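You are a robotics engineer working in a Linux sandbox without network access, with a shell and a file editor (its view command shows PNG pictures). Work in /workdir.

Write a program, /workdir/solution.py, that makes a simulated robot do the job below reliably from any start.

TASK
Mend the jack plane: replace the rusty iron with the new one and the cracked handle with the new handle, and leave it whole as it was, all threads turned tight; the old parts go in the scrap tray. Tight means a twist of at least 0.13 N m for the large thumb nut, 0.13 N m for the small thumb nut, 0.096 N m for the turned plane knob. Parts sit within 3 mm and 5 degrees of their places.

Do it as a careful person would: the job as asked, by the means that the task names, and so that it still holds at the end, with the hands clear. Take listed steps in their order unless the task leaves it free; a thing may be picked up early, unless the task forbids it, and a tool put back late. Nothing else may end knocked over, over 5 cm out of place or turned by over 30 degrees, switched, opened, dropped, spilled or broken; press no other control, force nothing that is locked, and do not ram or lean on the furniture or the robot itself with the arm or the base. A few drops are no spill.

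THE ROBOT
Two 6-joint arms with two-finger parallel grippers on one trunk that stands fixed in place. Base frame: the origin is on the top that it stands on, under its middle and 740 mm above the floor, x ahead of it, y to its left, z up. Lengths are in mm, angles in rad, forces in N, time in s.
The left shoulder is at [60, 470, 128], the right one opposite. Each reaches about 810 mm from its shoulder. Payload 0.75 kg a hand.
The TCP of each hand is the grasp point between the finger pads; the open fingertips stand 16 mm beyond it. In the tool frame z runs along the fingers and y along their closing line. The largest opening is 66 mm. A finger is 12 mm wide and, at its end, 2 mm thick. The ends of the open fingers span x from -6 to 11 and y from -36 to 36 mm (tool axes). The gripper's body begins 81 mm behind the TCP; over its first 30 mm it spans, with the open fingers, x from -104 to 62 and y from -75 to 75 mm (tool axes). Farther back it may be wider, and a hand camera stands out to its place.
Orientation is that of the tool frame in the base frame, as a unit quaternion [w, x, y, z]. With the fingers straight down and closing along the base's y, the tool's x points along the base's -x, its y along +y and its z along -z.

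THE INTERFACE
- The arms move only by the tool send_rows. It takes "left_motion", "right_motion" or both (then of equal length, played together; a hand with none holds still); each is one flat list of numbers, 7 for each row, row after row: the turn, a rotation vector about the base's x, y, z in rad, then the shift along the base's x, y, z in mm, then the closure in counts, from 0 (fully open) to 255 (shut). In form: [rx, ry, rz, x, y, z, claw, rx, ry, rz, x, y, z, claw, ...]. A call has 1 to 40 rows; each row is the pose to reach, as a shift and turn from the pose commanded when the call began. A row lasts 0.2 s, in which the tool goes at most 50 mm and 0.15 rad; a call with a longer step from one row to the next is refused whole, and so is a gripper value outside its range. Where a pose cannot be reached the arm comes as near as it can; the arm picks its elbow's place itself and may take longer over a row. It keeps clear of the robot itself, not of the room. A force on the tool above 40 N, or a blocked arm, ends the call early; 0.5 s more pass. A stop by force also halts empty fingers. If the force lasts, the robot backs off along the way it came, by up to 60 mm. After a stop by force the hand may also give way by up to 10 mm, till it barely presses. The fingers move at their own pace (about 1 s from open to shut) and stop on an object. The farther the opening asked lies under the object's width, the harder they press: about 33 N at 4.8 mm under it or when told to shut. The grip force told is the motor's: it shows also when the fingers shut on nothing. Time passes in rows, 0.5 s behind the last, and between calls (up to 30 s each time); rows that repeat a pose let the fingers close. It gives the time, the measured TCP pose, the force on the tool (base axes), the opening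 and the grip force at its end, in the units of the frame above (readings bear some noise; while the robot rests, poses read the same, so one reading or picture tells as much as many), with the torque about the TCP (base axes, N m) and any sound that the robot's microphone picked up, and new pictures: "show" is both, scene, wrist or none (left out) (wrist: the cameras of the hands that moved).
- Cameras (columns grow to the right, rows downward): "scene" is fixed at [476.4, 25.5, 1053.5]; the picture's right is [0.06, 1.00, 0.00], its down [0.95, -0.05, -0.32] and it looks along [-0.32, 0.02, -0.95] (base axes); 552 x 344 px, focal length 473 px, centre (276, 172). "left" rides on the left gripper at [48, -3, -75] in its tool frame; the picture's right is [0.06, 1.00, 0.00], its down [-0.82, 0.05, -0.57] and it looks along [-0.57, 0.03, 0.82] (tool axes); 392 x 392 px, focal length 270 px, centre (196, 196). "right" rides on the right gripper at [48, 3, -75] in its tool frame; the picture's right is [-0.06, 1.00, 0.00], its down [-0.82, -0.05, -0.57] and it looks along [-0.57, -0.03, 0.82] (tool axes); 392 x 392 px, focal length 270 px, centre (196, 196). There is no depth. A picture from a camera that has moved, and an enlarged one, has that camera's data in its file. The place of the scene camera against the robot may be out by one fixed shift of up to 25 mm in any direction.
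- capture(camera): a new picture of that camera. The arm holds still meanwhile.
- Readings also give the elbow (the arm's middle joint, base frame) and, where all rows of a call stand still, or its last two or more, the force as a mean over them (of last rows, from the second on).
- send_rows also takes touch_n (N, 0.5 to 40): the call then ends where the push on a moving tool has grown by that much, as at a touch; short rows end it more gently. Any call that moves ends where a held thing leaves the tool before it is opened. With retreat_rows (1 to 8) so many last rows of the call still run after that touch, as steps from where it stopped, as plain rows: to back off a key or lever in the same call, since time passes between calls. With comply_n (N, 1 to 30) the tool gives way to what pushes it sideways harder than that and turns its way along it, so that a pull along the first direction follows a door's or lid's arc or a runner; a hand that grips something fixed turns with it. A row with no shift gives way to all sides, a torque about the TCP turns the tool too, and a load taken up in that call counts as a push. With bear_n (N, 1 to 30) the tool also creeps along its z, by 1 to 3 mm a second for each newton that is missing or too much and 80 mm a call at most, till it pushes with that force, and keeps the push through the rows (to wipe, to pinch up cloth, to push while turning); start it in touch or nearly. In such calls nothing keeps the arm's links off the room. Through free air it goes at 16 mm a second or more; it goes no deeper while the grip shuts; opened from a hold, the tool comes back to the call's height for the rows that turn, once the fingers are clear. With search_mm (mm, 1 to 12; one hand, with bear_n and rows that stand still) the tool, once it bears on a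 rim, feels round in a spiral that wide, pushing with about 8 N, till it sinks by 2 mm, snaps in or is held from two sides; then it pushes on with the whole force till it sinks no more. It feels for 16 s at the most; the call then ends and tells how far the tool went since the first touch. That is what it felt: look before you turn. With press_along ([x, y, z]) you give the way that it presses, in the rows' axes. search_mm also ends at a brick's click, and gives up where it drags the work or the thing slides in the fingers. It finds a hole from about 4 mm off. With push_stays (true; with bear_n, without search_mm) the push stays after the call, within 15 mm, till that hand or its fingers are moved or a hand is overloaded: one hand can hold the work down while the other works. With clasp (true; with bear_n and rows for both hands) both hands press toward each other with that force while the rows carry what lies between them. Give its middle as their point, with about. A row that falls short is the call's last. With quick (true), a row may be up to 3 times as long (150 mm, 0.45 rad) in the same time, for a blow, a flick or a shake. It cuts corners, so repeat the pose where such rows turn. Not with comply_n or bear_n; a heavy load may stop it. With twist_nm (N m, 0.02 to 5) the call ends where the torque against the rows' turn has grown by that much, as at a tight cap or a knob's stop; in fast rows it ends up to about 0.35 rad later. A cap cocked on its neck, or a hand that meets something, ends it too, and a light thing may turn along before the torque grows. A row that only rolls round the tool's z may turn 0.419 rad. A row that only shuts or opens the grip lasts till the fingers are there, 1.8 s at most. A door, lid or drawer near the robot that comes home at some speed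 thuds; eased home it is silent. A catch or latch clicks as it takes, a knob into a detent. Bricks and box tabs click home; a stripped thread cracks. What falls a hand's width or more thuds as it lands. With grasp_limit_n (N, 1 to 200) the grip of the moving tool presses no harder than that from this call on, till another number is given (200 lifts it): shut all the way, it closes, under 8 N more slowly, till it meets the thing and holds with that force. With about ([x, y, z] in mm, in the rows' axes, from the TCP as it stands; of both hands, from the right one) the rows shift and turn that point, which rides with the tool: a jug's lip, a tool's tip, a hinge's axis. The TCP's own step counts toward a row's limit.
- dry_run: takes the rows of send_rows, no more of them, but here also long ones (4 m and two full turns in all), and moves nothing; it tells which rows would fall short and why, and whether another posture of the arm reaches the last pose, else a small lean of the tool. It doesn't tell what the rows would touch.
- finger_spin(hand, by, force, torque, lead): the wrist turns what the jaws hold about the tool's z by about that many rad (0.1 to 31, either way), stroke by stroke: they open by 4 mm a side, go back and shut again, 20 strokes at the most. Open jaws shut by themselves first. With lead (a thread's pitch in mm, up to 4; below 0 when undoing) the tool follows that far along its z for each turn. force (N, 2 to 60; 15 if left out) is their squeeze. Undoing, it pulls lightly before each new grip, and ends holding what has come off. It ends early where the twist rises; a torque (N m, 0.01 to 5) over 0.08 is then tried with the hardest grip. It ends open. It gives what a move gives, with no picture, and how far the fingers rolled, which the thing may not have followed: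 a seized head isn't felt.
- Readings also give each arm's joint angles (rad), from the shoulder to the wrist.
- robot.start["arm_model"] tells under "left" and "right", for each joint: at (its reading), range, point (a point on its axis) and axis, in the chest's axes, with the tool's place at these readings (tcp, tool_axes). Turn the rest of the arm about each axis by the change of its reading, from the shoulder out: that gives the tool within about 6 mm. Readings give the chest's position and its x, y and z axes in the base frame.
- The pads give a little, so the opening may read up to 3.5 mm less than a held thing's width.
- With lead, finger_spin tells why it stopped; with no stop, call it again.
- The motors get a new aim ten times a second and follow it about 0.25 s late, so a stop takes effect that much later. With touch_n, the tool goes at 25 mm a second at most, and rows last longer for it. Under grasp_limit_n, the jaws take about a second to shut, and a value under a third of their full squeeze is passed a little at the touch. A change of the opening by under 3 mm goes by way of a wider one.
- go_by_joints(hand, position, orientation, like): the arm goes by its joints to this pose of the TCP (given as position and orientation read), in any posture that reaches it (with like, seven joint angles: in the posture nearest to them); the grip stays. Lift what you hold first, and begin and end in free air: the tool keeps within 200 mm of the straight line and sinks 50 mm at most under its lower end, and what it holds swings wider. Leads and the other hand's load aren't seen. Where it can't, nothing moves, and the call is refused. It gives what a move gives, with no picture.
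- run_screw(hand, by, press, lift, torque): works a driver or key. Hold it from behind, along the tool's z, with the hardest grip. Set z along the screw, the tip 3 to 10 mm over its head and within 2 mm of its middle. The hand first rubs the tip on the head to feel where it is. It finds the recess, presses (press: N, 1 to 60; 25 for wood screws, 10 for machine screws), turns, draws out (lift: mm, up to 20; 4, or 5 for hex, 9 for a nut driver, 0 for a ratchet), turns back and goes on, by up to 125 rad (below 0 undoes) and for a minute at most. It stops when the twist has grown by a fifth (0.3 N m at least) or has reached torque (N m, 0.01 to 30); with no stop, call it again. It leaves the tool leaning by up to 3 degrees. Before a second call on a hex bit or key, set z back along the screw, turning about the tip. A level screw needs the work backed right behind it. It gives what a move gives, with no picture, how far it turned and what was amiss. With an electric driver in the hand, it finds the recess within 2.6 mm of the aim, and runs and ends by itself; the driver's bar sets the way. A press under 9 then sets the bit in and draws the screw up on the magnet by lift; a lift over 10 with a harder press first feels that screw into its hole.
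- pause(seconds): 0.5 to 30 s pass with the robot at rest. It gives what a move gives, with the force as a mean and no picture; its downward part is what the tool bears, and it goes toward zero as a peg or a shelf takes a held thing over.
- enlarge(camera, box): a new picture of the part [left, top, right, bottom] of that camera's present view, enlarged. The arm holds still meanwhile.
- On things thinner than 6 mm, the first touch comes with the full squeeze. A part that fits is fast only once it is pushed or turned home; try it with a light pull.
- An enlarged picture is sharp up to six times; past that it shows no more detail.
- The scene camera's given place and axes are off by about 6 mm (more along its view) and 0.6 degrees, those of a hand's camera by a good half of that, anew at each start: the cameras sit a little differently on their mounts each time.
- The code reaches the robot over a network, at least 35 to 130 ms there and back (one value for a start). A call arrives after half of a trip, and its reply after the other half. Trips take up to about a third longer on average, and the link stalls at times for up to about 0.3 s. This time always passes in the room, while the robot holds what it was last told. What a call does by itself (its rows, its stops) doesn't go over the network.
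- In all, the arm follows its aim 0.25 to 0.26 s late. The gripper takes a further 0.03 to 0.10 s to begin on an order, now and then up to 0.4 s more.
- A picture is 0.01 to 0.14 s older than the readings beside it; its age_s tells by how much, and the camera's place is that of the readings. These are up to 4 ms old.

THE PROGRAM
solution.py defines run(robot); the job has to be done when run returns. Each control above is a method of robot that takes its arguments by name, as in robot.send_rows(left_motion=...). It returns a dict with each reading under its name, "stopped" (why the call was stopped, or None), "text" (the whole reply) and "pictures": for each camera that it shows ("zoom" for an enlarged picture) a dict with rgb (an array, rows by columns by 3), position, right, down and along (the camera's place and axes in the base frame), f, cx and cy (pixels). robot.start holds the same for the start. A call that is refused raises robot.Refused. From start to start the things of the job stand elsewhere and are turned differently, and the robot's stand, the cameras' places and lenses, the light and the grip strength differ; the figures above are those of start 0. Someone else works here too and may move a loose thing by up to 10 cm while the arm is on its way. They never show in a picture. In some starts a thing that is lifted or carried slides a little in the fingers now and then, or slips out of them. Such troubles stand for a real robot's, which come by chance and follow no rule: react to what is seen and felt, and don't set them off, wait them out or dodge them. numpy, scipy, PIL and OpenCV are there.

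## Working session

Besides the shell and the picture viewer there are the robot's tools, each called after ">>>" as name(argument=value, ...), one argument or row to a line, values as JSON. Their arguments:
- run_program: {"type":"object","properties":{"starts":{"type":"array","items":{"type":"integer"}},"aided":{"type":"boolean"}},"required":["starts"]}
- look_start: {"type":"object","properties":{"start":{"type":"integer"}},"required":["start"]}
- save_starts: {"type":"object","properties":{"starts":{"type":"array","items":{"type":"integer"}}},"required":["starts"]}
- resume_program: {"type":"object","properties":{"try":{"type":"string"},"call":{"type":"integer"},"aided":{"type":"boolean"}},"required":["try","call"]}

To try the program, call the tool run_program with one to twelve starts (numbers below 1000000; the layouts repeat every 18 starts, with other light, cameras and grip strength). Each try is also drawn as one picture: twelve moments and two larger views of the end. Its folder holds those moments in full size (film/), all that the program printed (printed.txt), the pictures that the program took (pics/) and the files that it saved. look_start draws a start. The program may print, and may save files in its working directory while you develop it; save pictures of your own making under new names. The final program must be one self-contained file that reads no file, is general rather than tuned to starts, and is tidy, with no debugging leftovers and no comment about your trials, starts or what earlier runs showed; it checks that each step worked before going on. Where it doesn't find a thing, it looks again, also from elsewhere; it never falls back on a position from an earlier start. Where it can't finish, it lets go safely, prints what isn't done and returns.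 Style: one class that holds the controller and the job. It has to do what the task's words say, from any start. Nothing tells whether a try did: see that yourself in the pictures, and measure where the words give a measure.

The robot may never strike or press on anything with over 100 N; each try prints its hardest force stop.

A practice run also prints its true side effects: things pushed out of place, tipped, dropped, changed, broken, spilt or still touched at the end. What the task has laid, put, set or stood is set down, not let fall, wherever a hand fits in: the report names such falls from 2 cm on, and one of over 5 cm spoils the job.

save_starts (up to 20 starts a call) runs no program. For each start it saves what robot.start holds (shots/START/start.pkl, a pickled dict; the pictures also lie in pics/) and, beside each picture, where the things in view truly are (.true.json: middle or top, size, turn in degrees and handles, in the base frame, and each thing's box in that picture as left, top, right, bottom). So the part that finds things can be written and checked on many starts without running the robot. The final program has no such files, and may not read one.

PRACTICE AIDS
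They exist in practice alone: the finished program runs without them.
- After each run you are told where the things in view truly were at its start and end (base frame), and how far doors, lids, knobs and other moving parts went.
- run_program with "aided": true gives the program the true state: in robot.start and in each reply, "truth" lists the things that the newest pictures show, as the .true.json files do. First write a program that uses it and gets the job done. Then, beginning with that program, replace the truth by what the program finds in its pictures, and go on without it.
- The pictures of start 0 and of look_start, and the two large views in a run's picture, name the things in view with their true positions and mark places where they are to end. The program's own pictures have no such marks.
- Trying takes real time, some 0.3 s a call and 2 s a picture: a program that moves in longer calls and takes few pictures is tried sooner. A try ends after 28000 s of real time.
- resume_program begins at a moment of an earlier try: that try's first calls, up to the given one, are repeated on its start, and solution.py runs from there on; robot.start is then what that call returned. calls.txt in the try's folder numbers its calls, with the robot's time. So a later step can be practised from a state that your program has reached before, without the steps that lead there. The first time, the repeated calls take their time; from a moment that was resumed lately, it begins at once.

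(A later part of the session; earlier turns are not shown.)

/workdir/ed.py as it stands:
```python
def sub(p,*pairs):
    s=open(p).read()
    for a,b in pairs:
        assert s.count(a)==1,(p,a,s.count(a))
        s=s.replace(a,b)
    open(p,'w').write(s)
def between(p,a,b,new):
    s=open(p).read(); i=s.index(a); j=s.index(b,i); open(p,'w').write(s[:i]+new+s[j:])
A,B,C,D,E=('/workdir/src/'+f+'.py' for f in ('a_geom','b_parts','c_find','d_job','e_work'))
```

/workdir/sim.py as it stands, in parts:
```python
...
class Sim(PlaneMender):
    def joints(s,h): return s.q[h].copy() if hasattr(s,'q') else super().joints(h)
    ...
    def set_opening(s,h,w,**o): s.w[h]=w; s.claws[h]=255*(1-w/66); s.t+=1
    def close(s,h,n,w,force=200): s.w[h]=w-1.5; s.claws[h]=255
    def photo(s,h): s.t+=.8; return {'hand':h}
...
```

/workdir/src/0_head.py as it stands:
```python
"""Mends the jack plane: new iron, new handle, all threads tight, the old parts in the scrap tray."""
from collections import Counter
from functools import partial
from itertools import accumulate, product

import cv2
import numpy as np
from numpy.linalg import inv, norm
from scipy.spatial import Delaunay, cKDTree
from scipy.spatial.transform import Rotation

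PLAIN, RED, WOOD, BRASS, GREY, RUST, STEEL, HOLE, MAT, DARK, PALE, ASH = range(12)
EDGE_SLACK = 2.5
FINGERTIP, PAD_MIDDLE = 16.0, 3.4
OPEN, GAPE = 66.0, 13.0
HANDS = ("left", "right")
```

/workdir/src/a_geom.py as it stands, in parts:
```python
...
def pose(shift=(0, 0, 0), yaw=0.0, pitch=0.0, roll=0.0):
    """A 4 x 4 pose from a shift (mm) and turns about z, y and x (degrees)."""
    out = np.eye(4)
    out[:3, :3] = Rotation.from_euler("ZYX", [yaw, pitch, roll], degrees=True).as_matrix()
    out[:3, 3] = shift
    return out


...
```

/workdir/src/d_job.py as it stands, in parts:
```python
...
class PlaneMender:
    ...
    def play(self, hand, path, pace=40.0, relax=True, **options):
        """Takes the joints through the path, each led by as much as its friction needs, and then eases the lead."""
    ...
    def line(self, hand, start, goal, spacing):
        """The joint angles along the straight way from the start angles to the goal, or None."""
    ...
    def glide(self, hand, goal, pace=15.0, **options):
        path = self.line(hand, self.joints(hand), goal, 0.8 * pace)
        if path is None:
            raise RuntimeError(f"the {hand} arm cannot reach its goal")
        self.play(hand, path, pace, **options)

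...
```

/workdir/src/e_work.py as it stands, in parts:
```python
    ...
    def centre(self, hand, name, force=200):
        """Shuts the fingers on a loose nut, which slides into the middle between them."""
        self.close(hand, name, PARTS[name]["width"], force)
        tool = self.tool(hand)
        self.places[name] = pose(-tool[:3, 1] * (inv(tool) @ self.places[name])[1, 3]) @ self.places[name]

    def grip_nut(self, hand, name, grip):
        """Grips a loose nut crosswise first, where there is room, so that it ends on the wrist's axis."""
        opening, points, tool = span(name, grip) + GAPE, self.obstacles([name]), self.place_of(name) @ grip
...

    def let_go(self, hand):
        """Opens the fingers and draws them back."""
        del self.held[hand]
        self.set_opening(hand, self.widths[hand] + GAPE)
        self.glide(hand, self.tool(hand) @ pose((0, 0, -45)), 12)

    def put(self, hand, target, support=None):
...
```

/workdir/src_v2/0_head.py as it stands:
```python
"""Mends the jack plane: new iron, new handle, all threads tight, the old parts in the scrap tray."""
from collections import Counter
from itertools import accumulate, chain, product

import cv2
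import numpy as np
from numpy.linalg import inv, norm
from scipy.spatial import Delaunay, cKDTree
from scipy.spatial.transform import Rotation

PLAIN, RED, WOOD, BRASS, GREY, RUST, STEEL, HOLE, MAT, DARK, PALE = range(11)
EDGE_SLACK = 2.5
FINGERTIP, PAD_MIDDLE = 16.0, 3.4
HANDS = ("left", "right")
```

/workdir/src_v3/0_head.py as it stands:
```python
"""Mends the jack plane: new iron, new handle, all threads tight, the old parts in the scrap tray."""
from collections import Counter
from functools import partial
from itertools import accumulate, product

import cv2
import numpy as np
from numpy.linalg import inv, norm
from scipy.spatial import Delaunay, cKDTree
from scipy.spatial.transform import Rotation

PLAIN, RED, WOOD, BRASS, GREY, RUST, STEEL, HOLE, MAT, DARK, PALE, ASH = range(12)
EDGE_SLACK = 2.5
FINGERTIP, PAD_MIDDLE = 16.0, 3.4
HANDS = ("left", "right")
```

```bash
cd /workdir && sed -n 330,660p src/d_job.py
```

```text
            self.places[thing] = self.places[thing] @ nudge(step[self.slots[thing]])
        return True

    def shows(self, picture, name):
        """The share of a thing that lies in a picture and not behind the fingers."""
        points = moved(inv(self.camera(picture)) @ self.places[name], SKINS[name]["points"][::9])
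        return np.mean(within(picture, pixels(picture, points)) & ~hidden(points, self.cover(picture, None)))

    def evidence(self, picture, name=None):
        """What each pixel says for or against each tone; nothing where the hand or another thing explains it."""
        camera = self.camera(picture)
        blind = silhouette(picture, self.cover(picture, None), 4)
        if "tones" not in picture:
            picture["tones"] = tone_maps(picture, camera, blind)
        tones = picture["tones"]
        for other in self.places.keys() - {name}:
            mesh = placed(self.whole(other), inv(camera) @ self.places[other])
            for tone in set(mesh["paint"]):
                alike = tones[tone] + (tone in (PLAIN, DARK)) * tones[GREY] - (other == "tray") * tones[ASH] > 0.2
                blind = blind | silhouette(picture, mesh, 4, tone) & alike
        return {tone: (2 * suits - 1) * ~blind for tone, suits in tones.items()}

    def look(self, hand, name):
        """Takes a picture, checks the hand's load in it and corrects the place of a thing that may have been nudged."""
        picture, slots = self.photo(hand), self.slots[name]
        if hand in self.held:
            self.inspect(picture)
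        self.spread[np.ix_(slots, slots)] += own_spread(self.places[name], (0, 0, 0.23), (0.7, 0.7, 0))
        if not self.confirm(name, picture) and not self.confirm(name, picture, 15, 0.15 if name == "plane" else 0.07):
            self.lost.add(name)
            raise RuntimeError(f"the {name} is not where it was")
        return picture

    def holds(self, hand):
        return abs(self.opening(hand) - self.widths[hand]) < 3.5

    def inspect(self, picture):
        """Measures how the load sits in the fingers."""
        hand = picture["hand"]
        (name, grip), mount = self.held[hand], self.mounts[hand]
        cover = self.cover(picture, name)
        if not self.holds(hand):
            raise RuntimeError(f"the {name} has left the fingers")
        degrees, mm = ((0.3, 0.3, 0.1), (0.1, 0.1, 1.5)) if name in self.turns else ((0.7, 2, 0.7), (1.2, 0.3, 1.2))
        for starts, slack in ((1, 1), (20, 4)):
            spread = camera_spread(grip, slack * np.array(degrees), slack * np.array(mm))
            view, share, _ = best_fit(picture, MESHES[name], inv(mount) @ grip, spread, cover, starts)
            if share > 0.72 - FAINT.get(name, 0):
                break
        if share < 0.5 - FAINT.get(name, 0):
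            raise RuntimeError(f"the {name} is not seen in the fingers")
        self.held[hand] = name, mount @ view

    def gauge(self, name, picture):
        """Where a part on the plane is seen to be, or None."""
        plane = inv(self.camera(picture)) @ self.places["plane"]
        cover = joined(self.cover(picture, None), placed(self.whole("plane", name), plane))
        spread = np.diag(np.r_[np.radians([2, 2, 3]), 1, 1, 3] ** 2)
        view, share, _ = best_fit(picture, MESHES[name], plane @ PARTS[name]["seat"], spread, cover, 6)
        return self.camera(picture) @ view if share > 0.65 else None

    def seated(self, name, place, leniency=1.0):
        """Whether a part at that place sits on its seat."""
        off = inv(self.places["plane"] @ PARTS[name]["seat"]) @ place
        mm, degrees = norm(off[:3, 3]), tilt(off) if name in self.turns else np.degrees(norm(turn_of(off)))
        return mm < 2.8 * leniency and degrees < 4 * leniency

    # ----------------------------------------------------------------------- finding
    def viewpoints(self, hand, point, height):
        """Poses of the tool, so high over the bench, from which its camera sees the point; the easiest first."""
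        points, poses = self.obstacles(), []
        for yaw, back in product(range(0, 360, 30), (0.0, 0.25, 0.5)):
            tool = pose((*point[:2], 0), yaw) @ gripping((-back * height, 0, height))
            joints = self.solve(hand, tool)
            if joints is not None and self.clearance(tool, OPEN, points, self.held.get(hand)) > 30:
                cost = 4 * abs(back - 0.22) + abs(joints - self.joints(hand)).max() / 3
                poses.append((cost + self.strain(hand, tool, OPEN, points, 0), tool))
        return [tool for _, tool in sorted(poses, key=first)]

    def nearest_hand(self, name):
        return min(self.held or HANDS, key=lambda hand: norm(self.place_of(name)[:2, 3] - SHOULDERS[hand]))

    def views(self, hand, point, heights):
        """Pictures of a point on the bench from these heights, each from another side."""
        used = []
        if hand not in self.held:
            self.set_opening(hand, OPEN)
        for height in heights:
            tools = self.viewpoints(hand, point, height)
            tools.sort(key=lambda tool: any(norm(turn_of(inv(tool) @ other)) < 1 for other in used))
            tool = next((tool for tool in tools[:8] if self.route(hand, tool)), None)
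            if tool is not None:
                used.append(tool)
                self.travel(hand, tool)
                yield self.photo(hand)

    def overview(self):
        """Pictures that together show the whole bench, from one hand and then the other."""
        for hand in sorted(HANDS, key=lambda hand: hand != self.busy):
            side = np.sign(SHOULDERS[hand][1])
            if hand not in self.held:
                self.set_opening(hand, OPEN)
            for x, y, yaw in OUTLOOKS:
                self.travel(hand, gripping((x, side * y, 300), side * yaw))
                yield self.photo(hand)

    def candidates(self, name, pictures):
        """Where a thing may be, going by these pictures: places with their pictures, the likeliest first."""
        yaws = np.arange(0, 360, 30 if "nut" in name else 12 if name in PARTS else 6)
        rests = [(rest, self.whole(name)) for rest in resting(name)]
        if name == "new iron":
            rests.append((ON_REST, joined(MESHES[name], MESHES["rest"])))
        if "handle" in name:
            rests += [(pose((0, 0, 11), roll=roll), MESHES[name]) for roll in (65, -65)]
        elif name in PARTS:
            rests += [(pose((0, 0, height)) @ rests[0][0], MESHES[name]) for height in (20, 40)]
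        guesses, found = [], []
        for picture in pictures:
            camera, evidence = self.camera(picture), self.evidence(picture, name)
            for rest, mesh in rests:
                guesses += [(score, place @ rest, picture, evidence, mesh)
                            for score, place in sightings(picture, camera, evidence, placed(mesh, rest), yaws)]
            if name in PARTS and "plane" in self.places and len(pictures) == 1:
                guesses.append((1, self.places["plane"] @ PARTS[name]["seat"], picture, evidence, MESHES[name]))
        guesses = [guess for guess in guesses if self.margin(guess[1][None, :3, 3]) > -55]
        for _, place, picture, evidence, mesh in sorted(guesses, key=first, reverse=True)[:16]:
            camera, spread = self.camera(picture), own_spread(place, 7 if name in PARTS else 3, 5)
            view, share, _ = best_fit(picture, mesh, inv(camera) @ place, spread, self.cover(picture, name), 6)
            found.append((share * likeness(picture, evidence, placed(mesh, view)), camera @ view, picture))
        return [find[1:] for find in sorted(found, key=first, reverse=True) if find[0] > 0.35]

    def refit(self, name, place, pictures, degrees, scatter):
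        """Lays a part on the edges of pictures in turn; gives its place, and its view and share of edges in each."""
        spread, fits = own_spread(place, degrees, 3), []
        for picture in 2 * pictures:
            camera, spread = self.camera(picture), spread + own_spread(place, scatter / 2, scatter)
            view, share, spread = best_fit(picture, MESHES[name], inv(camera) @ place, spread, self.cover(picture, name))
            place = camera @ view
            fits.append((view, share))
        return place, *zip(*fits[len(pictures):])

    def tumbled(self, name, pictures, allowed, rivals=()):
        """Where in the allowed part of the grid a part in any posture may be, going by pictures from several sides.

        Gives places with their clearest pictures, the likeliest first. Places given as rivals compete with a lead."""
        tone, views, found = SKINS[name]["paint"][0], [], []
        for picture in pictures:
            layer = np.minimum(self.evidence(picture, name)[tone], 2 * picture["tones"][tone] - 1).astype(np.float32)
            views.append((picture, self.camera(picture), layer * ~silhouette(picture, self.cover(picture, None), 2)))
        surface = {key: values[::1 + len(values) // 250] for key, values in SKINS[name].items()}
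        for rank, place in enumerate((*rivals, *tumbles(views, surface, allowed))):
            place, _, shares = self.refit(name, place, pictures, 5, 0.7)
            score = sum(shares) + 3 * coverage(views, surface, place[None])[0] + 0.15 * (rank < len(rivals))
            found.append((score, place, pictures[np.argmax(shares)]))
        return [find[1:] for find in sorted(found, key=first, reverse=True) if find[0] > 1.5]

    def enlarged(self, picture, name):
        """The part of the newest picture that shows a nut, enlarged."""
        middle = pixels(picture, moved(inv(self.camera(picture)) @ self.places[name], DISC[:3, 3]))
        middle = np.clip(middle, 33, np.subtract(picture["rgb"].shape[1::-1], 33)).round().astype(int)
        zoom = self.robot.enlarge(camera=picture["hand"], box=[*(middle - 33).tolist(), *(middle + 33).tolist()])
        return dict(zoom["pictures"]["zoom"], **{key: picture[key] for key in ("hand", "joints", "opening")})

    def poise(self, name, zooms):
        """The place of a loose nut in the posture that suits its enlarged pictures best."""
        middle, halves = pose((self.places[name] @ DISC)[:3, 3]), list(map(halved, zooms))

        def fit(place):
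            place, views, shares = self.refit(name, place, halves, 10, 1.5)
            return np.mean(shares) + 0.2 * np.mean(list(map(ribbing, zooms, views))), place

        fits = sorted((fit(middle @ pose(yaw=yaw, pitch=pitch) @ inv(DISC))
                       for pitch, count in ((0, 1), (30, 6), (60, 10), (90, 12), (120, 10), (150, 6), (180, 1))
                       for yaw in np.arange(count) * 360 / count), key=first, reverse=True)[:3]
        fits += [fit(place @ DISC @ pose(roll=180) @ inv(DISC)) for _, place in fits]
        place = max(fits, key=first)[1] @ DISC
        return usual(name, pose((middle - place)[:3, 3]) @ place @ inv(DISC))

    def adopt(self, name, place, picture):
        """Takes a sighting as a thing's place; tells whether the picture bears it out."""
        if name in PARTS and "plane" in self.places and self.seated(name, place, 1.6):
            self.assume(name, self.places["plane"] @ PARTS[name]["seat"], 0.7, (1, 1, 0.7 + 2 * (name in self.turns)))
        elif name in PARTS:
            self.assume(name, usual(name, place), 8, 15)
        else:
            self.assume(name, levelled(name, place), (0.1, 0.1, 4), (25, 25, 0.2))
        return self.confirm(name, picture, 12)

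    def study(self, hand, name):
        """Looks at a thing closely from several sides, and settles which way round it lies; tells if it is there."""
        pictures, zooms = [], []
        for picture in self.views(hand, self.places[name][:3, 3], np.add((200, 170, 150), 70 * (hand in self.held))):
            if not self.confirm(name, picture, 12):
                return False
            pictures.append(picture)
            if "nut" in name and not self.on_bolt(name):
                zooms.append(self.enlarged(picture, name))
        place = other = self.places[name]
        if name == "new iron" and sum(map(self.bevel, pictures)) < -0.06:
            other = place @ pose(yaw=180)
        elif zooms:
            other = self.poise(name, zooms)
        elif "waist" in PARTS.get(name, ()) and len(pictures) > 1:
            finds = self.tumbled(name, pictures, norm(GRID - place[:2, 3], axis=2) < 70, [place])
            other = finds[0][0] if finds else place
        if zooms or norm(turn_of(inv(place) @ other)) > 0.3:
            self.assume(name, other, 2, 4)
            pictures = [picture for picture in pictures if self.confirm(name, picture, 4)]
        if pictures and name in PARTS:
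            self.classify(name, pictures[-1])
        return bool(pictures)

    def bevel(self, picture):
        """How much more the new iron's shade breaks off where its bevel should be than at its other end."""
        points = [(x, y, min(2, 23 + 0.41 * x)) for x in (-55.5, -46.5, -37.5, 37.5, 46.5, 55.5) for y in range(-16, 17, 2)]
        places = pixels(picture, moved(inv(self.camera(picture)) @ self.places["new iron"], points))
        shades = np.log(sampled(picture["rgb"].mean(axis=2), places) + 4).reshape(2, 3, -1).mean(axis=2)
        return abs(shades @ (1, -2, 1)) @ (1, -1)

    def classify(self, name, picture):
        """Notes what a part rests on, where that is its seat, the bench, the tray or the iron's rest."""
        place = self.places[name]
        if name in self.turns and self.on_bolt(name) and self.height(name) < PARTS[name]["entry"]:
            self.turns[name] = np.clip(self.height(name) / PITCH, 0, TURNS)
        elif not self.seated(name, place):
            floors = (4,) if self.in_tray(name) else (0, 12) if name == "new iron" else (0,)
            if "plane" in self.places and (abs((inv(self.places["plane"]) @ place)[:2, 3]) < (150, 25)).all():
                floors = (SOLE,)
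            flat = min((levelled(name, place, floor) for floor in floors), key=lambda flat: abs((flat - place)[2, 3]))
            alone = self.rooms(name, [flat], 1)[0] > 4
            if abs((flat - place)[2, 3]) < 5 + 3 * alone and posture(name, place)[1] < 4 + 11 * alone:
                self.assume(name, flat, (0.2, 0.2, 2), (3, 3, 0.3))
                self.confirm(name, picture, 4)
            elif (sunk := -moved(place, MESHES[name]["a"])[:, 2].min()) > 1:
                self.assume(name, pose((0, 0, sunk)) @ place, 2, (3, 3, 1))
                self.confirm(name, picture, 4)
            if name == "new iron" and abs((ON_REST - place)[2, 3]) < 5 and "rest" not in self.places:
                self.assume("rest", self.places[name], 0, 0)
            return
        self.fitted.add(name)
        del self.places[name]

    def guesses(self, name, last):
        """Places that a thing may have, with their pictures: round its last place first, then all over the bench."""
        rounds = [(self.overview(), True)]
        if last is not None:
            nearby = self.views(self.nearest_hand(name), last[:3, 3], (280, 240, 260, 220))
            rounds.insert(0, (nearby, norm(GRID - last[:2, 3], axis=2) < 180))
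        for shots, allowed in rounds:
            pictures = []
            for picture in shots:
                pictures.append(picture)
                yield from self.candidates(name, [picture])[:1]
            if name in PARTS and len(pictures) > 1:
                yield from self.tumbled(name, pictures, allowed & (self.margins > 0))[:2]

    def search(self, name):
        """Looks for a thing till a close look bears out a guess."""
        last = self.places.get(name)
        self.lost.add(name)
        for place, picture in self.guesses(name, last):
            if name == "new iron" and last is not None and abs(heading(inv(last) @ place)) > 90:
                place = place @ pose(yaw=180)
            try:
                if self.adopt(name, place, picture) and self.study(self.nearest_hand(name), name):
                    return self.lost.discard(name)
            finally:
                if name in self.lost and last is not None:
                    self.places[name] = last
        raise RuntimeError(f"the {name} is not to be found")

    def sight(self, name):
        """Looks for a thing in the pictures of the whole bench."""
        if any(self.adopt(name, *candidate) for candidate in self.candidates(name, self.pictures)[:3]):
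            for picture in sorted(self.pictures, key=lambda picture: -self.shows(picture, name)):
                if self.shows(picture, name) > 0.6:
                    self.confirm(name, picture, 8)
        else:
            self.places.pop(name, None)

    def chart(self):
        """Maps how far each point of the grid lies inside the bench's mat, and if an elbow has a wall behind it."""
        leaning = [name for name, place in self.places.items() if posture(name, place)[1] > 5]
        self.bare |= cKDTree(self.obstacles(leaning)[:, :2]).query(GRID, distance_upper_bound=30)[0] < 30
        for picture in self.pictures:
            mat = from_above(picture, self.camera(picture), self.evidence(picture)[MAT] > 0) > 0.5
            self.bare |= cv2.morphologyEx(np.uint8(mat), cv2.MORPH_OPEN, np.ones((6, 6))) > 0
        inside, outside = (cv2.distanceTransform(np.uint8(side), cv2.DIST_L2, 5) for side in (self.bare, ~self.bare))
        self.margins = CELL * (inside - outside)
        for picture in self.pictures[::len(OUTLOOKS)]:
            if picture["tones"][PALE][len(picture["rgb"]) // 2:].mean() < 0.15:
                self.arms[picture["hand"]]["elbow room"] = 150

    def prepare(self, hand):
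        """Brings a hand to its place of waiting and finds its camera's seat."""
        self.play(hand, np.linspace(self.joints(hand), self.solve(hand, PARKED[hand]), 8)[1:])
        self.anchor(hand)
        for yaw in (0, 40, -40, 170):
            if yaw:
                self.travel(hand, PARKED[hand] @ pose(yaw=yaw))
            if self.calibrate(hand):
                return
        raise RuntimeError(f"the {hand} camera does not make out the fingers")

    def locate(self, *names):
        """Finds things in the pictures of the whole bench and then looks at each of them closely."""
        self.pictures = self.pictures or list(self.overview())
        for name in names:
            self.sight(name)
        self.chart()
        for name in sorted(names, key=lambda name: name not in self.places):
            hands = sorted(HANDS, key=lambda hand: hand != self.busy) if name == "plane" else [None]
            if name not in self.places or not all(self.study(hand or self.nearest_hand(name), name) for hand in hands):
                self.search(name)
        self.chart()

    def survey(self):
        """Finds the plane, the tray and the new handle, and learns the arms' errors from them."""
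        for hand in HANDS:
            self.prepare(hand)
        self.pictures = []
        self.locate("plane", "tray", "new handle")
```

```bash
cd /workdir && python3 - <<'EOF'
from ed import *
sub(E,('''    def let_go(self, hand):
        """Opens the fingers and draws them back."""
        del self.held[hand]
        self.set_opening(hand, self.widths[hand] + GAPE)
        self.glide(hand, self.tool(hand) @ pose((0, 0, -45)), 12)
''','''    def draw_back(self, hand, distance):
        """Takes the open fingers back along themselves, or else straight up."""
        tool = self.tool(hand)
        for goal in (tool @ pose((0, 0, -distance)), tool @ pose((0, 0, -25)), pose((0, 0, 30)) @ tool):
            if path := self.line(hand, self.joints(hand), goal, 9.6):
                return self.play(hand, path, 12)

    def let_go(self, hand):
        del self.held[hand]
        self.set_opening(hand, self.widths[hand] + GAPE)
        self.draw_back(hand, 45)
'''),
('''            tool = self.tool(hand)
            goals = (tool @ pose((0, 0, -55)), tool @ pose((0, 0, -25)), pose((0, 0, 30)) @ tool)
            for goal in [goal for goal in goals if self.line(hand, self.joints(hand), goal, 9)][:1]:
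                self.glide(hand, goal, 12)
''','''            self.draw_back(hand, 55)
'''))
EOF
sed -i 's/def close(s,h,n,w,force=200): s.w\[h\]=w-1.5; s.claws\[h\]=255/def close(s,h,n,w,force=200): s.w[h]=s.widths[h]=w-1.5; s.claws[h]=255/' sim.py
./build.sh && awk 'length>120 {print FILENAME": "FNR": "length}' src/0_head.py src/[a-e]_*.py; cat off.py | head -30; (time python3 sim.py) 2>&1 | cut -c1-260
```

```text
2047 solution.py
src/d_job.py: 173: 122
src/d_job.py: 466: 121
src/d_job.py: 544: 124
src/e_work.py: 18: 121
src/e_work.py: 398: 121
exec(open('/workdir/solution.py').read().split('# ---- development only')[0])
import pickle, time, glob, dev
np.set_printoptions(suppress=True, linewidth=200, precision=2)
GR = {name: [grip for grip in part["grips"] if passes(name, grip[0])] for name, part in PARTS.items()}
def state(run, k):
    k, n, d, g = pickle.load(open(f'/workdir/runs/{run}/state{k}.pkl', 'rb'))
    m = PlaneMender.__new__(PlaneMender); m.failures = Counter(); m.widths = {}; m.__dict__.update(d); m.grips = GR
    m.now = [r for r in pickle.load(open(f'/workdir/runs/{run}/log.pkl', 'rb')) if r[0] <= n and 'time' in r[3] and 'left_position' in r[3]][-1][3]
    return m
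def shots(run):
    """(call, hand, reply, picture file) for each logged hand picture"""
    L = [(n, 'left' if 'left_motion' in kw else 'right', r) for n, k, kw, r in pickle.load(open(f'/workdir/runs/{run}/log.pkl', 'rb')) if kw.get('show') == 'wrist']
    fs = sorted((f for f in glob.glob(f'/workdir/runs/{run}/pics/*.png') if f.endswith(('left.png', 'right.png'))), key=lambda f: int(f.split('/')[-1].split('_')[0]))
    return [(*l, f) for l, f in zip(L, fs[-len(L):])]
def draw(c, mesh, view, cover=None, s=2, im=None, col=(0, 255, 255)):
    if im is None: im = cv2.resize(c['rgb'], None, fx=s, fy=s, interpolation=cv2.INTER_CUBIC)
    for u, v in (outline(c, mesh, view, cover, 3, 3000)['places'] + .5) * s - .5: cv2.circle(im, (int(u * 16), int(v * 16)), 12, col, -1, cv2.LINE_AA, 4)
    return im
def fixarms(m, s):
    d = pickle.load(open(f'/workdir/runs/{s}/log.pkl', 'rb'))
    for h in HANDS:
        a = m.arms[h]
        if 'signs' not in a:
            g = np.sign([-a['axes'][0, 2], 1, 1, 1, 1, -a['axes'][5] @ a['tool'][:3, 2]]); a['signs'] = g; a['axes'] = a['axes'] * g[:, None]; a['at'] = a['at'] * g
            a['cross'] = np.cross(np.eye(3), a['axes'][:, None]); m.errors[h][:6] *= g
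def why(m, hand, tool, opening, points, lift):
    j = m.solve(hand, tool)
    if j is None: return 'unreach'
    if m.solve(hand, pose((0, 0, lift)) @ tool, j) is None: return 'nolift'
    back = tool @ pose((0, 0, -70))
0 1022s cpu19 l@r5.8 lan:r0>(260,-20) cac:r0>(100,-120) rui:r12>(270,-280) nei:l0>(171,-35) cac:r12>(170,-35) lan:r0>(170,-35) l@r5.8 s@l5.8 smn:l0>(200,105) crh:r20>(210,-295) neh:l0>(126,70) smn:l0>(126,70) s@l5.8 k@r5.8 l@r5.8
1 1101s cpu27 neh:l28>(140,305) l@l3.6 lan:l0>(200,55) cac:l0>(220,-45) rui:r12>(220,-230) nei:l0>(104,49) cac:l12>(104,50) lan:l0>(104,50) l@l3.6 s@l5.8 smn:l0>(180,130) crh:l0>(200,5) crh:r20>(115,-245) neh:l0>(94,163) smn:l0>(94,163) s@l5.8 k@r5.8 l@l3.6
2 1030s cpu18 l@l5.8 lan:l0>(240,80) cac:l0>(220,180) rui:r12>(220,-230) nei:l0>(167,12) cac:l12>(167,13) lan:l0>(167,13) l@l5.8 s@l5.8 smn:l0>(200,155) crh:r20>(160,-245) neh:l0>(126,119) smn:l0>(126,119) s@l5.8 k@r5.8 l@l5.8
3 1096s cpu30 l@l5.8 lan:l0>(220,130) cac:l0>(20,180) rui:r12>(220,-230) nei:l0>(208,336) nei:l0>(148,44) cac:l12>(148,44) lan:l0>(148,44) l@l5.8 s@l5.8 smn:l0>(220,155) crh:l0>(220,5) crh:r20>(160,-245) neh:l0>(128,156) smn:l0>(128,156) s@l5.8 k@r5.8 l@l5.8
4 1076s cpu23 l@l5.8 lan:l0>(240,55) cac:l0>(80,180) rui:r12>(220,-230) nei:l12>(149,65) cac:l12>(149,65) lan:l0>(149,65) l@l5.8 s@l5.8 smn:l0>(100,205) crh:l0>(220,-20) crh:r20>(160,-245) neh:l0>(183,174) smn:l0>(183,174) s@l5.8 k@r5.8 l@l5.8
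5 1051s cpu26 l@l5.8 lan:l0>(220,55) cac:l0>(240,-45) rui:r12>(220,-230) nei:l0>(137,18) cac:l12>(137,19) lan:l0>(137,19) l@l5.8 s@l5.8 smn:l0>(220,130) crh:l0>(240,-20) crh:r20>(160,-245) neh:l0>(129,132) smn:l0>(129,132) s@l5.8 k@r5.8 l@l5.8
6 1032s cpu20 l@l5.8 lan:l0>(220,55) cac:l0>(260,-45) rui:r12>(220,-230) nei:l0>(137,19) cac:l12>(137,19) lan:l0>(137,19) l@l5.8 s@l5.8 smn:l0>(200,105) crh:r20>(160,-245) neh:l0>(109,130) smn:l0>(109,130) s@l5.8 k@r5.8 l@l5.8
7 1089s cpu18 l@r4.0 lan:r0>(200,-20) cac:r0>(180,-220) rui:l12>(-20,230) nei:r0>(112,-6) cac:r12>(112,-7) lan:r0>(112,-7) l@r4.0 s@r5.8 smn:r0>(20,-170) crh:l20>(85,215) neh:r0>(104,-120) smn:r0>(104,-120) s@r5.8 k@l5.8 l@r4.0
8 1059s cpu17 l@l5.8 lan:l0>(220,30) cac:l0>(240,105) rui:r12>(270,-280) nei:l0>(138,2) cac:l12>(138,2) lan:l0>(138,2) l@l5.8 s@l5.8 smn:l0>(200,130) crh:r20>(210,-295) neh:r20>(115,114) smn:l0>(115,114) s@l5.8 k@r5.8 l@l5.8
9 1083s cpu26 l@l5.8 lan:l0>(240,5) cac:l0>(80,180) rui:r12>(220,-230) nei:l12>(157,32) cac:l12>(157,32) lan:l0>(157,32) l@l5.8 s@l5.8 smn:l0>(100,155) crh:l0>(240,-20) crh:r20>(160,-245) neh:l0>(186,142) smn:l0>(186,142) s@l5.8 k@r5.8 l@l5.8
10 1085s cpu27 l@l5.8 lan:l0>(260,55) cac:l0>(80,130) rui:r12>(220,-230) nei:l0>(168,59) cac:l12>(168,60) lan:l0>(168,60) l@l5.8 s@l5.8 smn:l0>(80,155) crh:l0>(260,5) crh:r20>(160,-245) neh:l0>(174,174) smn:l0>(174,174) s@l5.8 k@r5.8 l@l5.8
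11 1115s cpu31 l@l5.8 lan:l0>(240,55) cac:l0>(240,-45) rui:r12>(220,-230) nei:l0>(182,334) nei:l0>(147,63) cac:l12>(147,63) lan:l0>(147,63) l@l5.8 s@l5.8 smn:l0>(80,180) crh:l0>(220,-20) crh:r20>(160,-245) neh:l0>(170,175) smn:l0>(170,175) s@l5.8 k@r5.8 l@l5.8
12 1103s cpu22 l@r3.8 lan:r1>(200,-45) cac:r0>(200,-120) rui:r12>(220,-280) nei:l0>(108,297) nei:l0>(112,-34) cac:r12>(112,-33) lan:r0>(112,-33) l@r3.8 s@l5.8 smn:l0>(220,80) crh:r20>(160,-295) neh:l0>(128,80) smn:l0>(128,80) s@l5.8 k@r5.8 l@r3.8
13 1075s cpu24 l@l5.8 lan:l0>(240,130) cac:l0>(20,180) rui:r12>(270,-230) nei:l0>(169,67) cac:l12>(169,67) lan:l0>(169,67) l@l5.8 s@l5.8 smn:l0>(220,205) crh:l0>(260,80) crh:r20>(165,-270) neh:l0>(135,176) smn:l0>(135,176) s@l5.8 k@r5.8 l@l5.8
14 1091s cpu19 l@l4.0 lan:l0>(200,5) cac:l0>(220,205) rui:r12>(220,-230) nei:l12>(112,20) cac:l12>(112,20) lan:l0>(112,20) l@l4.0 s@l5.8 smn:l0>(180,180) crh:r20>(160,-245) neh:l0>(94,132) smn:l0>(94,132) s@l5.8 k@r5.8 l@l4.0
15 1128s cpu28 neh:l8>(40,155) l@l5.8 lan:l0>(220,55) cac:l0>(260,155) rui:r12>(220,-230) nei:l0>(136,76) cac:l12>(136,76) lan:l0>(136,76) l@l5.8 s@l5.8 smn:l0>(240,155) crh:l0>(220,-20) crh:r20>(160,-245) neh:l0>(159,188) smn:l0>(159,188) s@l5.8 k@r3.8 l@l5.8
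16 1094s cpu22 l@r5.8 lan:r0>(120,-120) cac:r0>(20,-170) rui:r12>(270,-280) nei:l0>(205,329) nei:l0>(200,-24) cac:r12>(200,-23) lan:r0>(200,-23) l@r5.8 s@l5.8 smn:l0>(180,205) crh:r20>(210,-295) neh:l0>(186,90) smn:l0>(186,90) s@l5.8 k@r5.8 l@r5.8
17 1079s cpu21 l@l5.8 lan:l0>(240,-45) cac:l0>(280,55) rui:r12>(220,-280) nei:l0>(162,7) cac:l12>(162,7) lan:l0>(162,7) l@l5.8 s@l5.8 smn:l0>(100,155) crh:l20>(240,-70) crh:r20>(160,-295) neh:l0>(188,118) smn:l0>(188,118) s@l5.8 k@r5.8 l@l5.8

real	3m44.855s
user	7m7.926s
sys	0m0.321s
```

```bash
cd /workdir && cat src/0_head.py src/a_geom.py
```

```text
"""Mends the jack plane: new iron, new handle, all threads tight, the old parts in the scrap tray."""
from collections import Counter
from functools import partial
from itertools import accumulate, product

import cv2
import numpy as np
from numpy.linalg import inv, norm
from scipy.spatial import Delaunay, cKDTree
from scipy.spatial.transform import Rotation

PLAIN, RED, WOOD, BRASS, GREY, RUST, STEEL, HOLE, MAT, DARK, PALE, ASH = range(12)
EDGE_SLACK = 2.5
FINGERTIP, PAD_MIDDLE = 16.0, 3.4
OPEN, GAPE = 66.0, 13.0
HANDS = ("left", "right")


# --------------------------------------------------------------------------- poses
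def first(items):
    return items[0]


def pose(shift=(0, 0, 0), yaw=0.0, pitch=0.0, roll=0.0):
    """A 4 x 4 pose from a shift (mm) and turns about z, y and x (degrees)."""
    out = np.eye(4)
    out[:3, :3] = Rotation.from_euler("ZYX", [yaw, pitch, roll], degrees=True).as_matrix()
    out[:3, 3] = shift
    return out


def nudge(step):
    """The pose for a rotation vector followed by a shift (six numbers)."""
    out = np.eye(4)
    out[:3, :3] = Rotation.from_rotvec(step[:3]).as_matrix()
    out[:3, 3] = step[3:]
    return out


def turn_of(matrix):
    return Rotation.from_matrix(matrix[:3, :3]).as_rotvec()


def step_of(matrix):
    return np.r_[turn_of(matrix), matrix[:3, 3]]


def moved(matrix, points):
    return np.asarray(points, float) @ matrix[:3, :3].T + matrix[:3, 3]


def unit(vectors):
    vectors = np.asarray(vectors, float)
    return vectors / (norm(vectors, axis=-1, keepdims=True) + 1e-12)


def heading(matrix):
    return np.degrees(np.arctan2(matrix[1, 0], matrix[0, 0]))


def tilt(matrix):
    return np.degrees(np.arccos(np.clip(matrix[2, 2], -1, 1)))


# --------------------------------------------------------------------------- meshes
def loft(rings, tone, crease=32.0):
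    """A solid through rings of equally many points: its edges, their faces' normals, its triangles."""
    rings = np.asarray(rings, float)
    ahead = np.roll(rings, -1, axis=1)
    sides = unit(np.cross(ahead[1:] - rings[:-1], rings[1:] - ahead[:-1]))
    ends = unit(np.cross(rings, ahead).sum(axis=1))
    count = rings.shape[1]
    faces = np.concatenate([np.tile(-ends[0], (1, count, 1)), sides, np.tile(ends[-1], (1, count, 1))])
    if ends[0] @ (rings[-1].mean(axis=0) - rings[0].mean(axis=0)) < 0:
        faces = -faces
    triangles = [np.stack([rings[:-1], ahead[:-1], ahead[1:]], axis=2).reshape(-1, 3, 3),
                 np.stack([rings[:-1], ahead[1:], rings[1:]], axis=2).reshape(-1, 3, 3)]
    facing = [faces[1:-1].reshape(-1, 3)] * 2
    for ring, face in ((rings[0], faces[0, 0]), (rings[-1], faces[-1, 0])):
        flat = np.delete(ring, np.argmax(abs(face)), axis=1).astype(np.float32)
        inner = [t for t in Delaunay(flat, qhull_options="QJ").simplices
                 if cv2.pointPolygonTest(flat, tuple(map(float, flat[t].mean(axis=0))), False) > 0]
        triangles.append(ring[np.array(inner)])
        facing.append(np.tile(face, (len(inner), 1)))

    def both(round_it, along_it):
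        return np.concatenate([round_it.reshape(-1, 3), along_it.reshape(-1, 3)])

    one, two = both(faces[:-1], np.roll(faces[1:-1], 1, axis=1)), both(faces[1:], faces[1:-1])
    return {"a": both(rings, rings[:-1]), "b": both(ahead, rings[1:]), "one": one, "two": two,
            "sharp": (one * two).sum(axis=1) < np.cos(np.radians(crease)), "tone": np.full(len(one), tone),
            "triangles": np.concatenate(triangles), "facing": np.concatenate(facing),
            "paint": np.full(sum(map(len, triangles)), tone)}


def prism(profile, left, right, tone, fillet=0.0):
    """An (x, z) profile drawn out along y, its edges rounded by the fillet."""
    profile = np.asarray(profile, float)
    if not fillet:
        return loft([np.insert(profile, 1, y, axis=1) for y in (left, right)], tone)
    before, after = unit(profile - np.roll(profile, 1, axis=0)), unit(np.roll(profile, -1, axis=0) - profile)
    profile = np.stack([profile - fillet * before, profile + fillet * (after - before) / 4,
                        profile + fillet * after], axis=1).reshape(-1, 2)
    inward = unit(np.roll(profile, -1, axis=0) - np.roll(profile, 1, axis=0)) @ [[0, 1], [-1, 0]]
    inward *= np.sign(cv2.contourArea(profile.astype(np.float32), True))
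    steps = ((0.8, left), (0.25, left + 0.3 * fillet), (0, left + fillet),
             (0, right - fillet), (0.25, right - 0.3 * fillet), (0.8, right))
    return loft([np.insert(profile + inset * fillet * inward, 1, y, axis=1) for inset, y in steps], tone, 179)


def block(x, y, z, tone):
    return prism([(x[0], z[0]), (x[1], z[0]), (x[1], z[1]), (x[0], z[1])], y[0], y[1], tone)


def circle(radius, z, count=24):
    angles = np.arange(count) * 2 * np.pi / count
    radius = radius * 2 / (1 + np.cos(np.pi / count))
    return np.stack([radius * np.cos(angles), radius * np.sin(angles), np.full(count, z)], axis=1)


def lathe(profile, tone, count=24, crease=60.0):
    """A (radius, z) profile turned about z."""
    return loft([circle(radius, z, count) for radius, z in profile], tone, crease)


def mark(points, normal, tone):
    """A closed line drawn on a face."""
    points = np.asarray(points, float)
    normals = np.tile(np.asarray(normal, float), (len(points), 1))
    return {"a": points, "b": np.roll(points, -1, axis=0), "one": normals, "two": normals,
            "sharp": np.ones(len(points), bool), "tone": np.full(len(points), tone),
            "triangles": np.zeros((0, 3, 3)), "facing": np.zeros((0, 3)), "paint": np.zeros(0, int)}


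def placed(mesh, matrix):
    out = dict(mesh)
    for key in ("a", "b", "triangles"):
        out[key] = moved(matrix, mesh[key])
    for key in ("one", "two", "facing"):
        out[key] = mesh[key] @ matrix[:3, :3].T
    return out


def joined(*meshes):
    return {key: np.concatenate([mesh[key] for mesh in meshes]) for key in meshes[0]}


def skin(mesh, spacing):
    """Points strewn over the mesh about so far apart, with their normals and tones."""
    a, b, c = mesh["triangles"].transpose(1, 0, 2)
    areas = np.cumsum(norm(np.cross(b - a, c - a), axis=1) / 2)
    which = np.searchsorted(areas, np.arange(0.5, areas[-1] / spacing ** 2) * spacing ** 2 % areas[-1])
    shares = np.arange(len(which))[:, None] * [0.754878, 0.569840] % 1
    shares = np.where(shares.sum(axis=1, keepdims=True) > 1, 1 - shares, shares)
    points = a[which] + shares[:, :1] * (b - a)[which] + shares[:, 1:] * (c - a)[which]
    return {"points": points, "facing": mesh["facing"][which], "paint": mesh["paint"][which]}


# --------------------------------------------------------------------------- pictures
def camera_pose(picture):
    out = np.eye(4)
    axes = np.array([picture["right"], picture["down"], picture["along"]], float).T
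    out[:3, :3] = Rotation.from_matrix(axes).as_matrix()
    out[:3, 3] = picture["position"]
    return out


def pixels(picture, points):
    """Columns and rows of points given in the camera's frame."""
    depth = np.maximum(points[..., 2:], 1.0)
    return points[..., :2] / depth * picture["f"] + [picture["cx"] - 0.5, picture["cy"] - 0.5]


def within(picture, places, margin=2):
    rows, columns = picture["rgb"].shape[:2]
    return ((places >= margin) & (places <= [columns - 1 - margin, rows - 1 - margin])).all(axis=-1)


def sampled(image, places):
    flat = places.reshape(len(places), -1, 2).astype(np.float32)
    values = cv2.remap(image, flat, None, cv2.INTER_LINEAR, borderMode=cv2.BORDER_REPLICATE)
    return values.reshape(places.shape[:-1] + image.shape[2:])


def hidden(points, mesh, slack=0.4):
    """Which points lie behind the mesh; both are given in the camera's frame."""
    corners = mesh["triangles"][(mesh["facing"] * mesh["triangles"][:, 0]).sum(axis=1) < 0]
    corners = corners[abs(np.linalg.det(corners)) > 1e-3]
    if not len(corners) or not len(points):
        return np.zeros(len(points), bool)
    weights = np.linalg.inv(corners).astype(np.float32)
    a, b, c = (points.astype(np.float32) @ weights[:, :, k].T for k in range(3))
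    behind = a + b + c > 1 + slack / np.maximum(points[:, 2:], 1)
    return ((a >= 0) & (b >= 0) & (c >= 0) & behind).any(axis=1)


def outline(picture, mesh, view, cover=None, spacing=4.0, most=900):
    """Points on the edges of the mesh that the picture shows, with the edges' numbers and normals in it."""
    seen = placed(mesh, view)
    one, two = (seen["one"] * seen["a"]).sum(axis=1) < 0, (seen["two"] * seen["a"]).sum(axis=1) < 0
    edges = np.flatnonzero((one != two) | (mesh["sharp"] & one))
    a, b = seen["a"][edges], seen["b"][edges]
    depth = np.maximum((a[:, 2] + b[:, 2]) / 2, 60)
    lengths = norm(np.cross(b - a, unit(a + b)), axis=1) * picture["f"] / depth
    ends = np.cumsum(lengths)
    along = np.arange(spacing / 2, ends[-1], spacing)
    which = np.searchsorted(ends, along)
    share = 1 - (ends[which] - along) / lengths[which]
    points = a[which] + share[:, None] * (b - a)[which]
    keep = np.flatnonzero((points[:, 2] > 20) & within(picture, pixels(picture, points)))
    keep = keep[::1 + len(keep) // (2 * most)]
    keep = keep[~hidden(points[keep], seen if cover is None else joined(seen, cover))]
    which, share, points = which[keep], share[keep], points[keep]
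    places = pixels(picture, points)
    normals = unit(pixels(picture, points + 0.1 * unit(b - a)[which]) - places) @ [[0, 1], [-1, 0]]
    outward = pixels(picture, points + 0.1 * unit(seen["one"] + seen["two"])[edges[which]]) - places
    normals *= np.where((normals * outward).sum(axis=1) < 0, -1, 1)[:, None]
    return {"points": points, "places": places, "normals": normals, "edges": edges[which], "share": share,
            "rim": (one != two)[edges[which]]}


def edge_peaks(picture, line, reach):
    """Colour steps across an outline within so many pixels: their offsets and weights."""
    if "soft" not in picture:
        picture["soft"] = cv2.GaussianBlur(np.sqrt(picture["rgb"].astype(np.float32) * 255), (0, 0), 0.7)
    offsets = np.arange(-np.ceil(reach) - 2, np.ceil(reach) + 3)
    across = line["places"][:, None] + offsets[None, :, None] * line["normals"][:, None]
    aside = (line["normals"] @ [[0, 1], [-1, 0]])[:, None] * 1.5
    colours = sum(sampled(picture["soft"], across + k * aside) for k in (-1, 0, 1)) / 3
    slope = norm(colours[:, 2:] - colours[:, :-2], axis=2) / 2
    low, middle, high = slope[:, :-2], slope[:, 1:-1], slope[:, 2:]
    peak = (middle >= low) & (middle > high) & within(picture, across[:, 2:-2], 1)
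    place = offsets[2:-2] + 0.5 * (low - high) / np.minimum(low - 2 * middle + high, -1e-3) * peak
    return place, peak * np.clip((middle - 2.5) / 9, 0, 1) * (0.6 + 0.4 * middle / (middle.max(axis=1)[:, None] + 1e-6))


def edge_slopes(picture, line, view):
    """How far each outline point moves along its normal for a small step of the mesh in its own frame."""
    points, normals = line["points"], line["normals"]
    pull = np.c_[normals, -(normals * points[:, :2]).sum(axis=1) / points[:, 2]] * picture["f"] / points[:, 2:]
    pull = pull @ view[:3, :3]
    return np.c_[np.cross(moved(inv(view), points), pull), pull]


def fit_edges(pictures, mesh, view, spread, cover=None, reaches=(8, 4, 2), centre=None):
    """Lays the mesh on the edges in pictures taken from one place.

    view is the mesh's pose in the camera's frame, spread the covariance of its step from centre and
    reaches the search widths in pixels of the first picture. Gives the view, the share of outline that
    found an edge and the view's covariance."""
    centre = view if centre is None else centre
    prior, share, stiffness = inv(spread), 0.0, inv(spread)
    for reach in reaches:
        sets = []
        for picture in pictures:
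            line = outline(picture, mesh, view, cover)
            zoom = picture["f"] / pictures[0]["f"]
            if len(line["points"]) > 5:
                sets.append((edge_slopes(picture, line, view), *edge_peaks(picture, line, reach * zoom), zoom))
        if not sets:
            return view, 0.0, spread
        start, step = step_of(inv(centre) @ view), np.zeros(6)
        for width in np.geomspace(reach / 2, reach / 4, 6):
            stiffness, push, found = prior.copy(), -prior @ (start + step), []
            for slopes, offsets, weights, zoom in sets:
                sigma = max(width * zoom, 0.7)
                misses = offsets - (slopes @ step)[:, None]
                likely = weights * np.exp(-0.5 * (misses / sigma) ** 2)
                total = likely.sum(axis=1)
                trust = total / (total + 0.15)
                scale = trust / (EDGE_SLACK * sigma) ** 2
                stiffness += slopes.T @ (slopes * scale[:, None])
                push += slopes.T @ (scale * (likely * misses).sum(axis=1) / (total + 1e-9))
                found.append(total > 0.15)
            step += np.linalg.solve(stiffness, push)
            share = np.concatenate(found).mean()
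        view = view @ nudge(step)
    return view, share, inv(stiffness)


def camera_spread(view, degrees, mm):
    """The covariance of a mesh's step, for a camera that is unsure by so much about its own axes."""
    slopes = np.transpose([step_of(inv(view) @ nudge(step) @ view) for step in np.eye(6) * 1e-4]) / 1e-4
    return slopes @ np.diag(np.r_[np.radians(degrees) * np.ones(3), mm * np.ones(3)] ** 2) @ slopes.T


def own_spread(place, degrees, mm):
    """The covariance of the step of a thing at that place, unsure by so much about the base's axes."""
    axes = np.kron(np.eye(2), place[:3, :3].T)
    return axes @ np.diag(np.r_[np.radians(degrees) * np.ones(3), mm * np.ones(3)] ** 2) @ axes.T


def best_fit(picture, mesh, centre, spread, cover=None, starts=1):
    """The best of so many fits that begin round the centre, each searching as widely as the spread asks."""
    line = outline(picture, mesh, centre, cover)
    if len(line["points"]) < 20:
        return centre, 0.0, spread
    slopes = edge_slopes(picture, line, centre)
    doubt = np.sqrt(np.percentile(((slopes @ spread) * slopes).sum(axis=1), 80))
    reaches = [reach for reach in (16, 8) if reach < 4 * doubt] + [4, 2]
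    steps = np.random.default_rng(0).multivariate_normal(np.zeros(6), spread, starts)
    steps[:2] = 0
    fits = [fit_edges([picture], mesh, centre @ nudge(step), spread, cover, (4, 2) if k == 1 else reaches, centre)
            for k, step in enumerate(steps)]
    return max(fits, key=lambda fit: fit[1])
```

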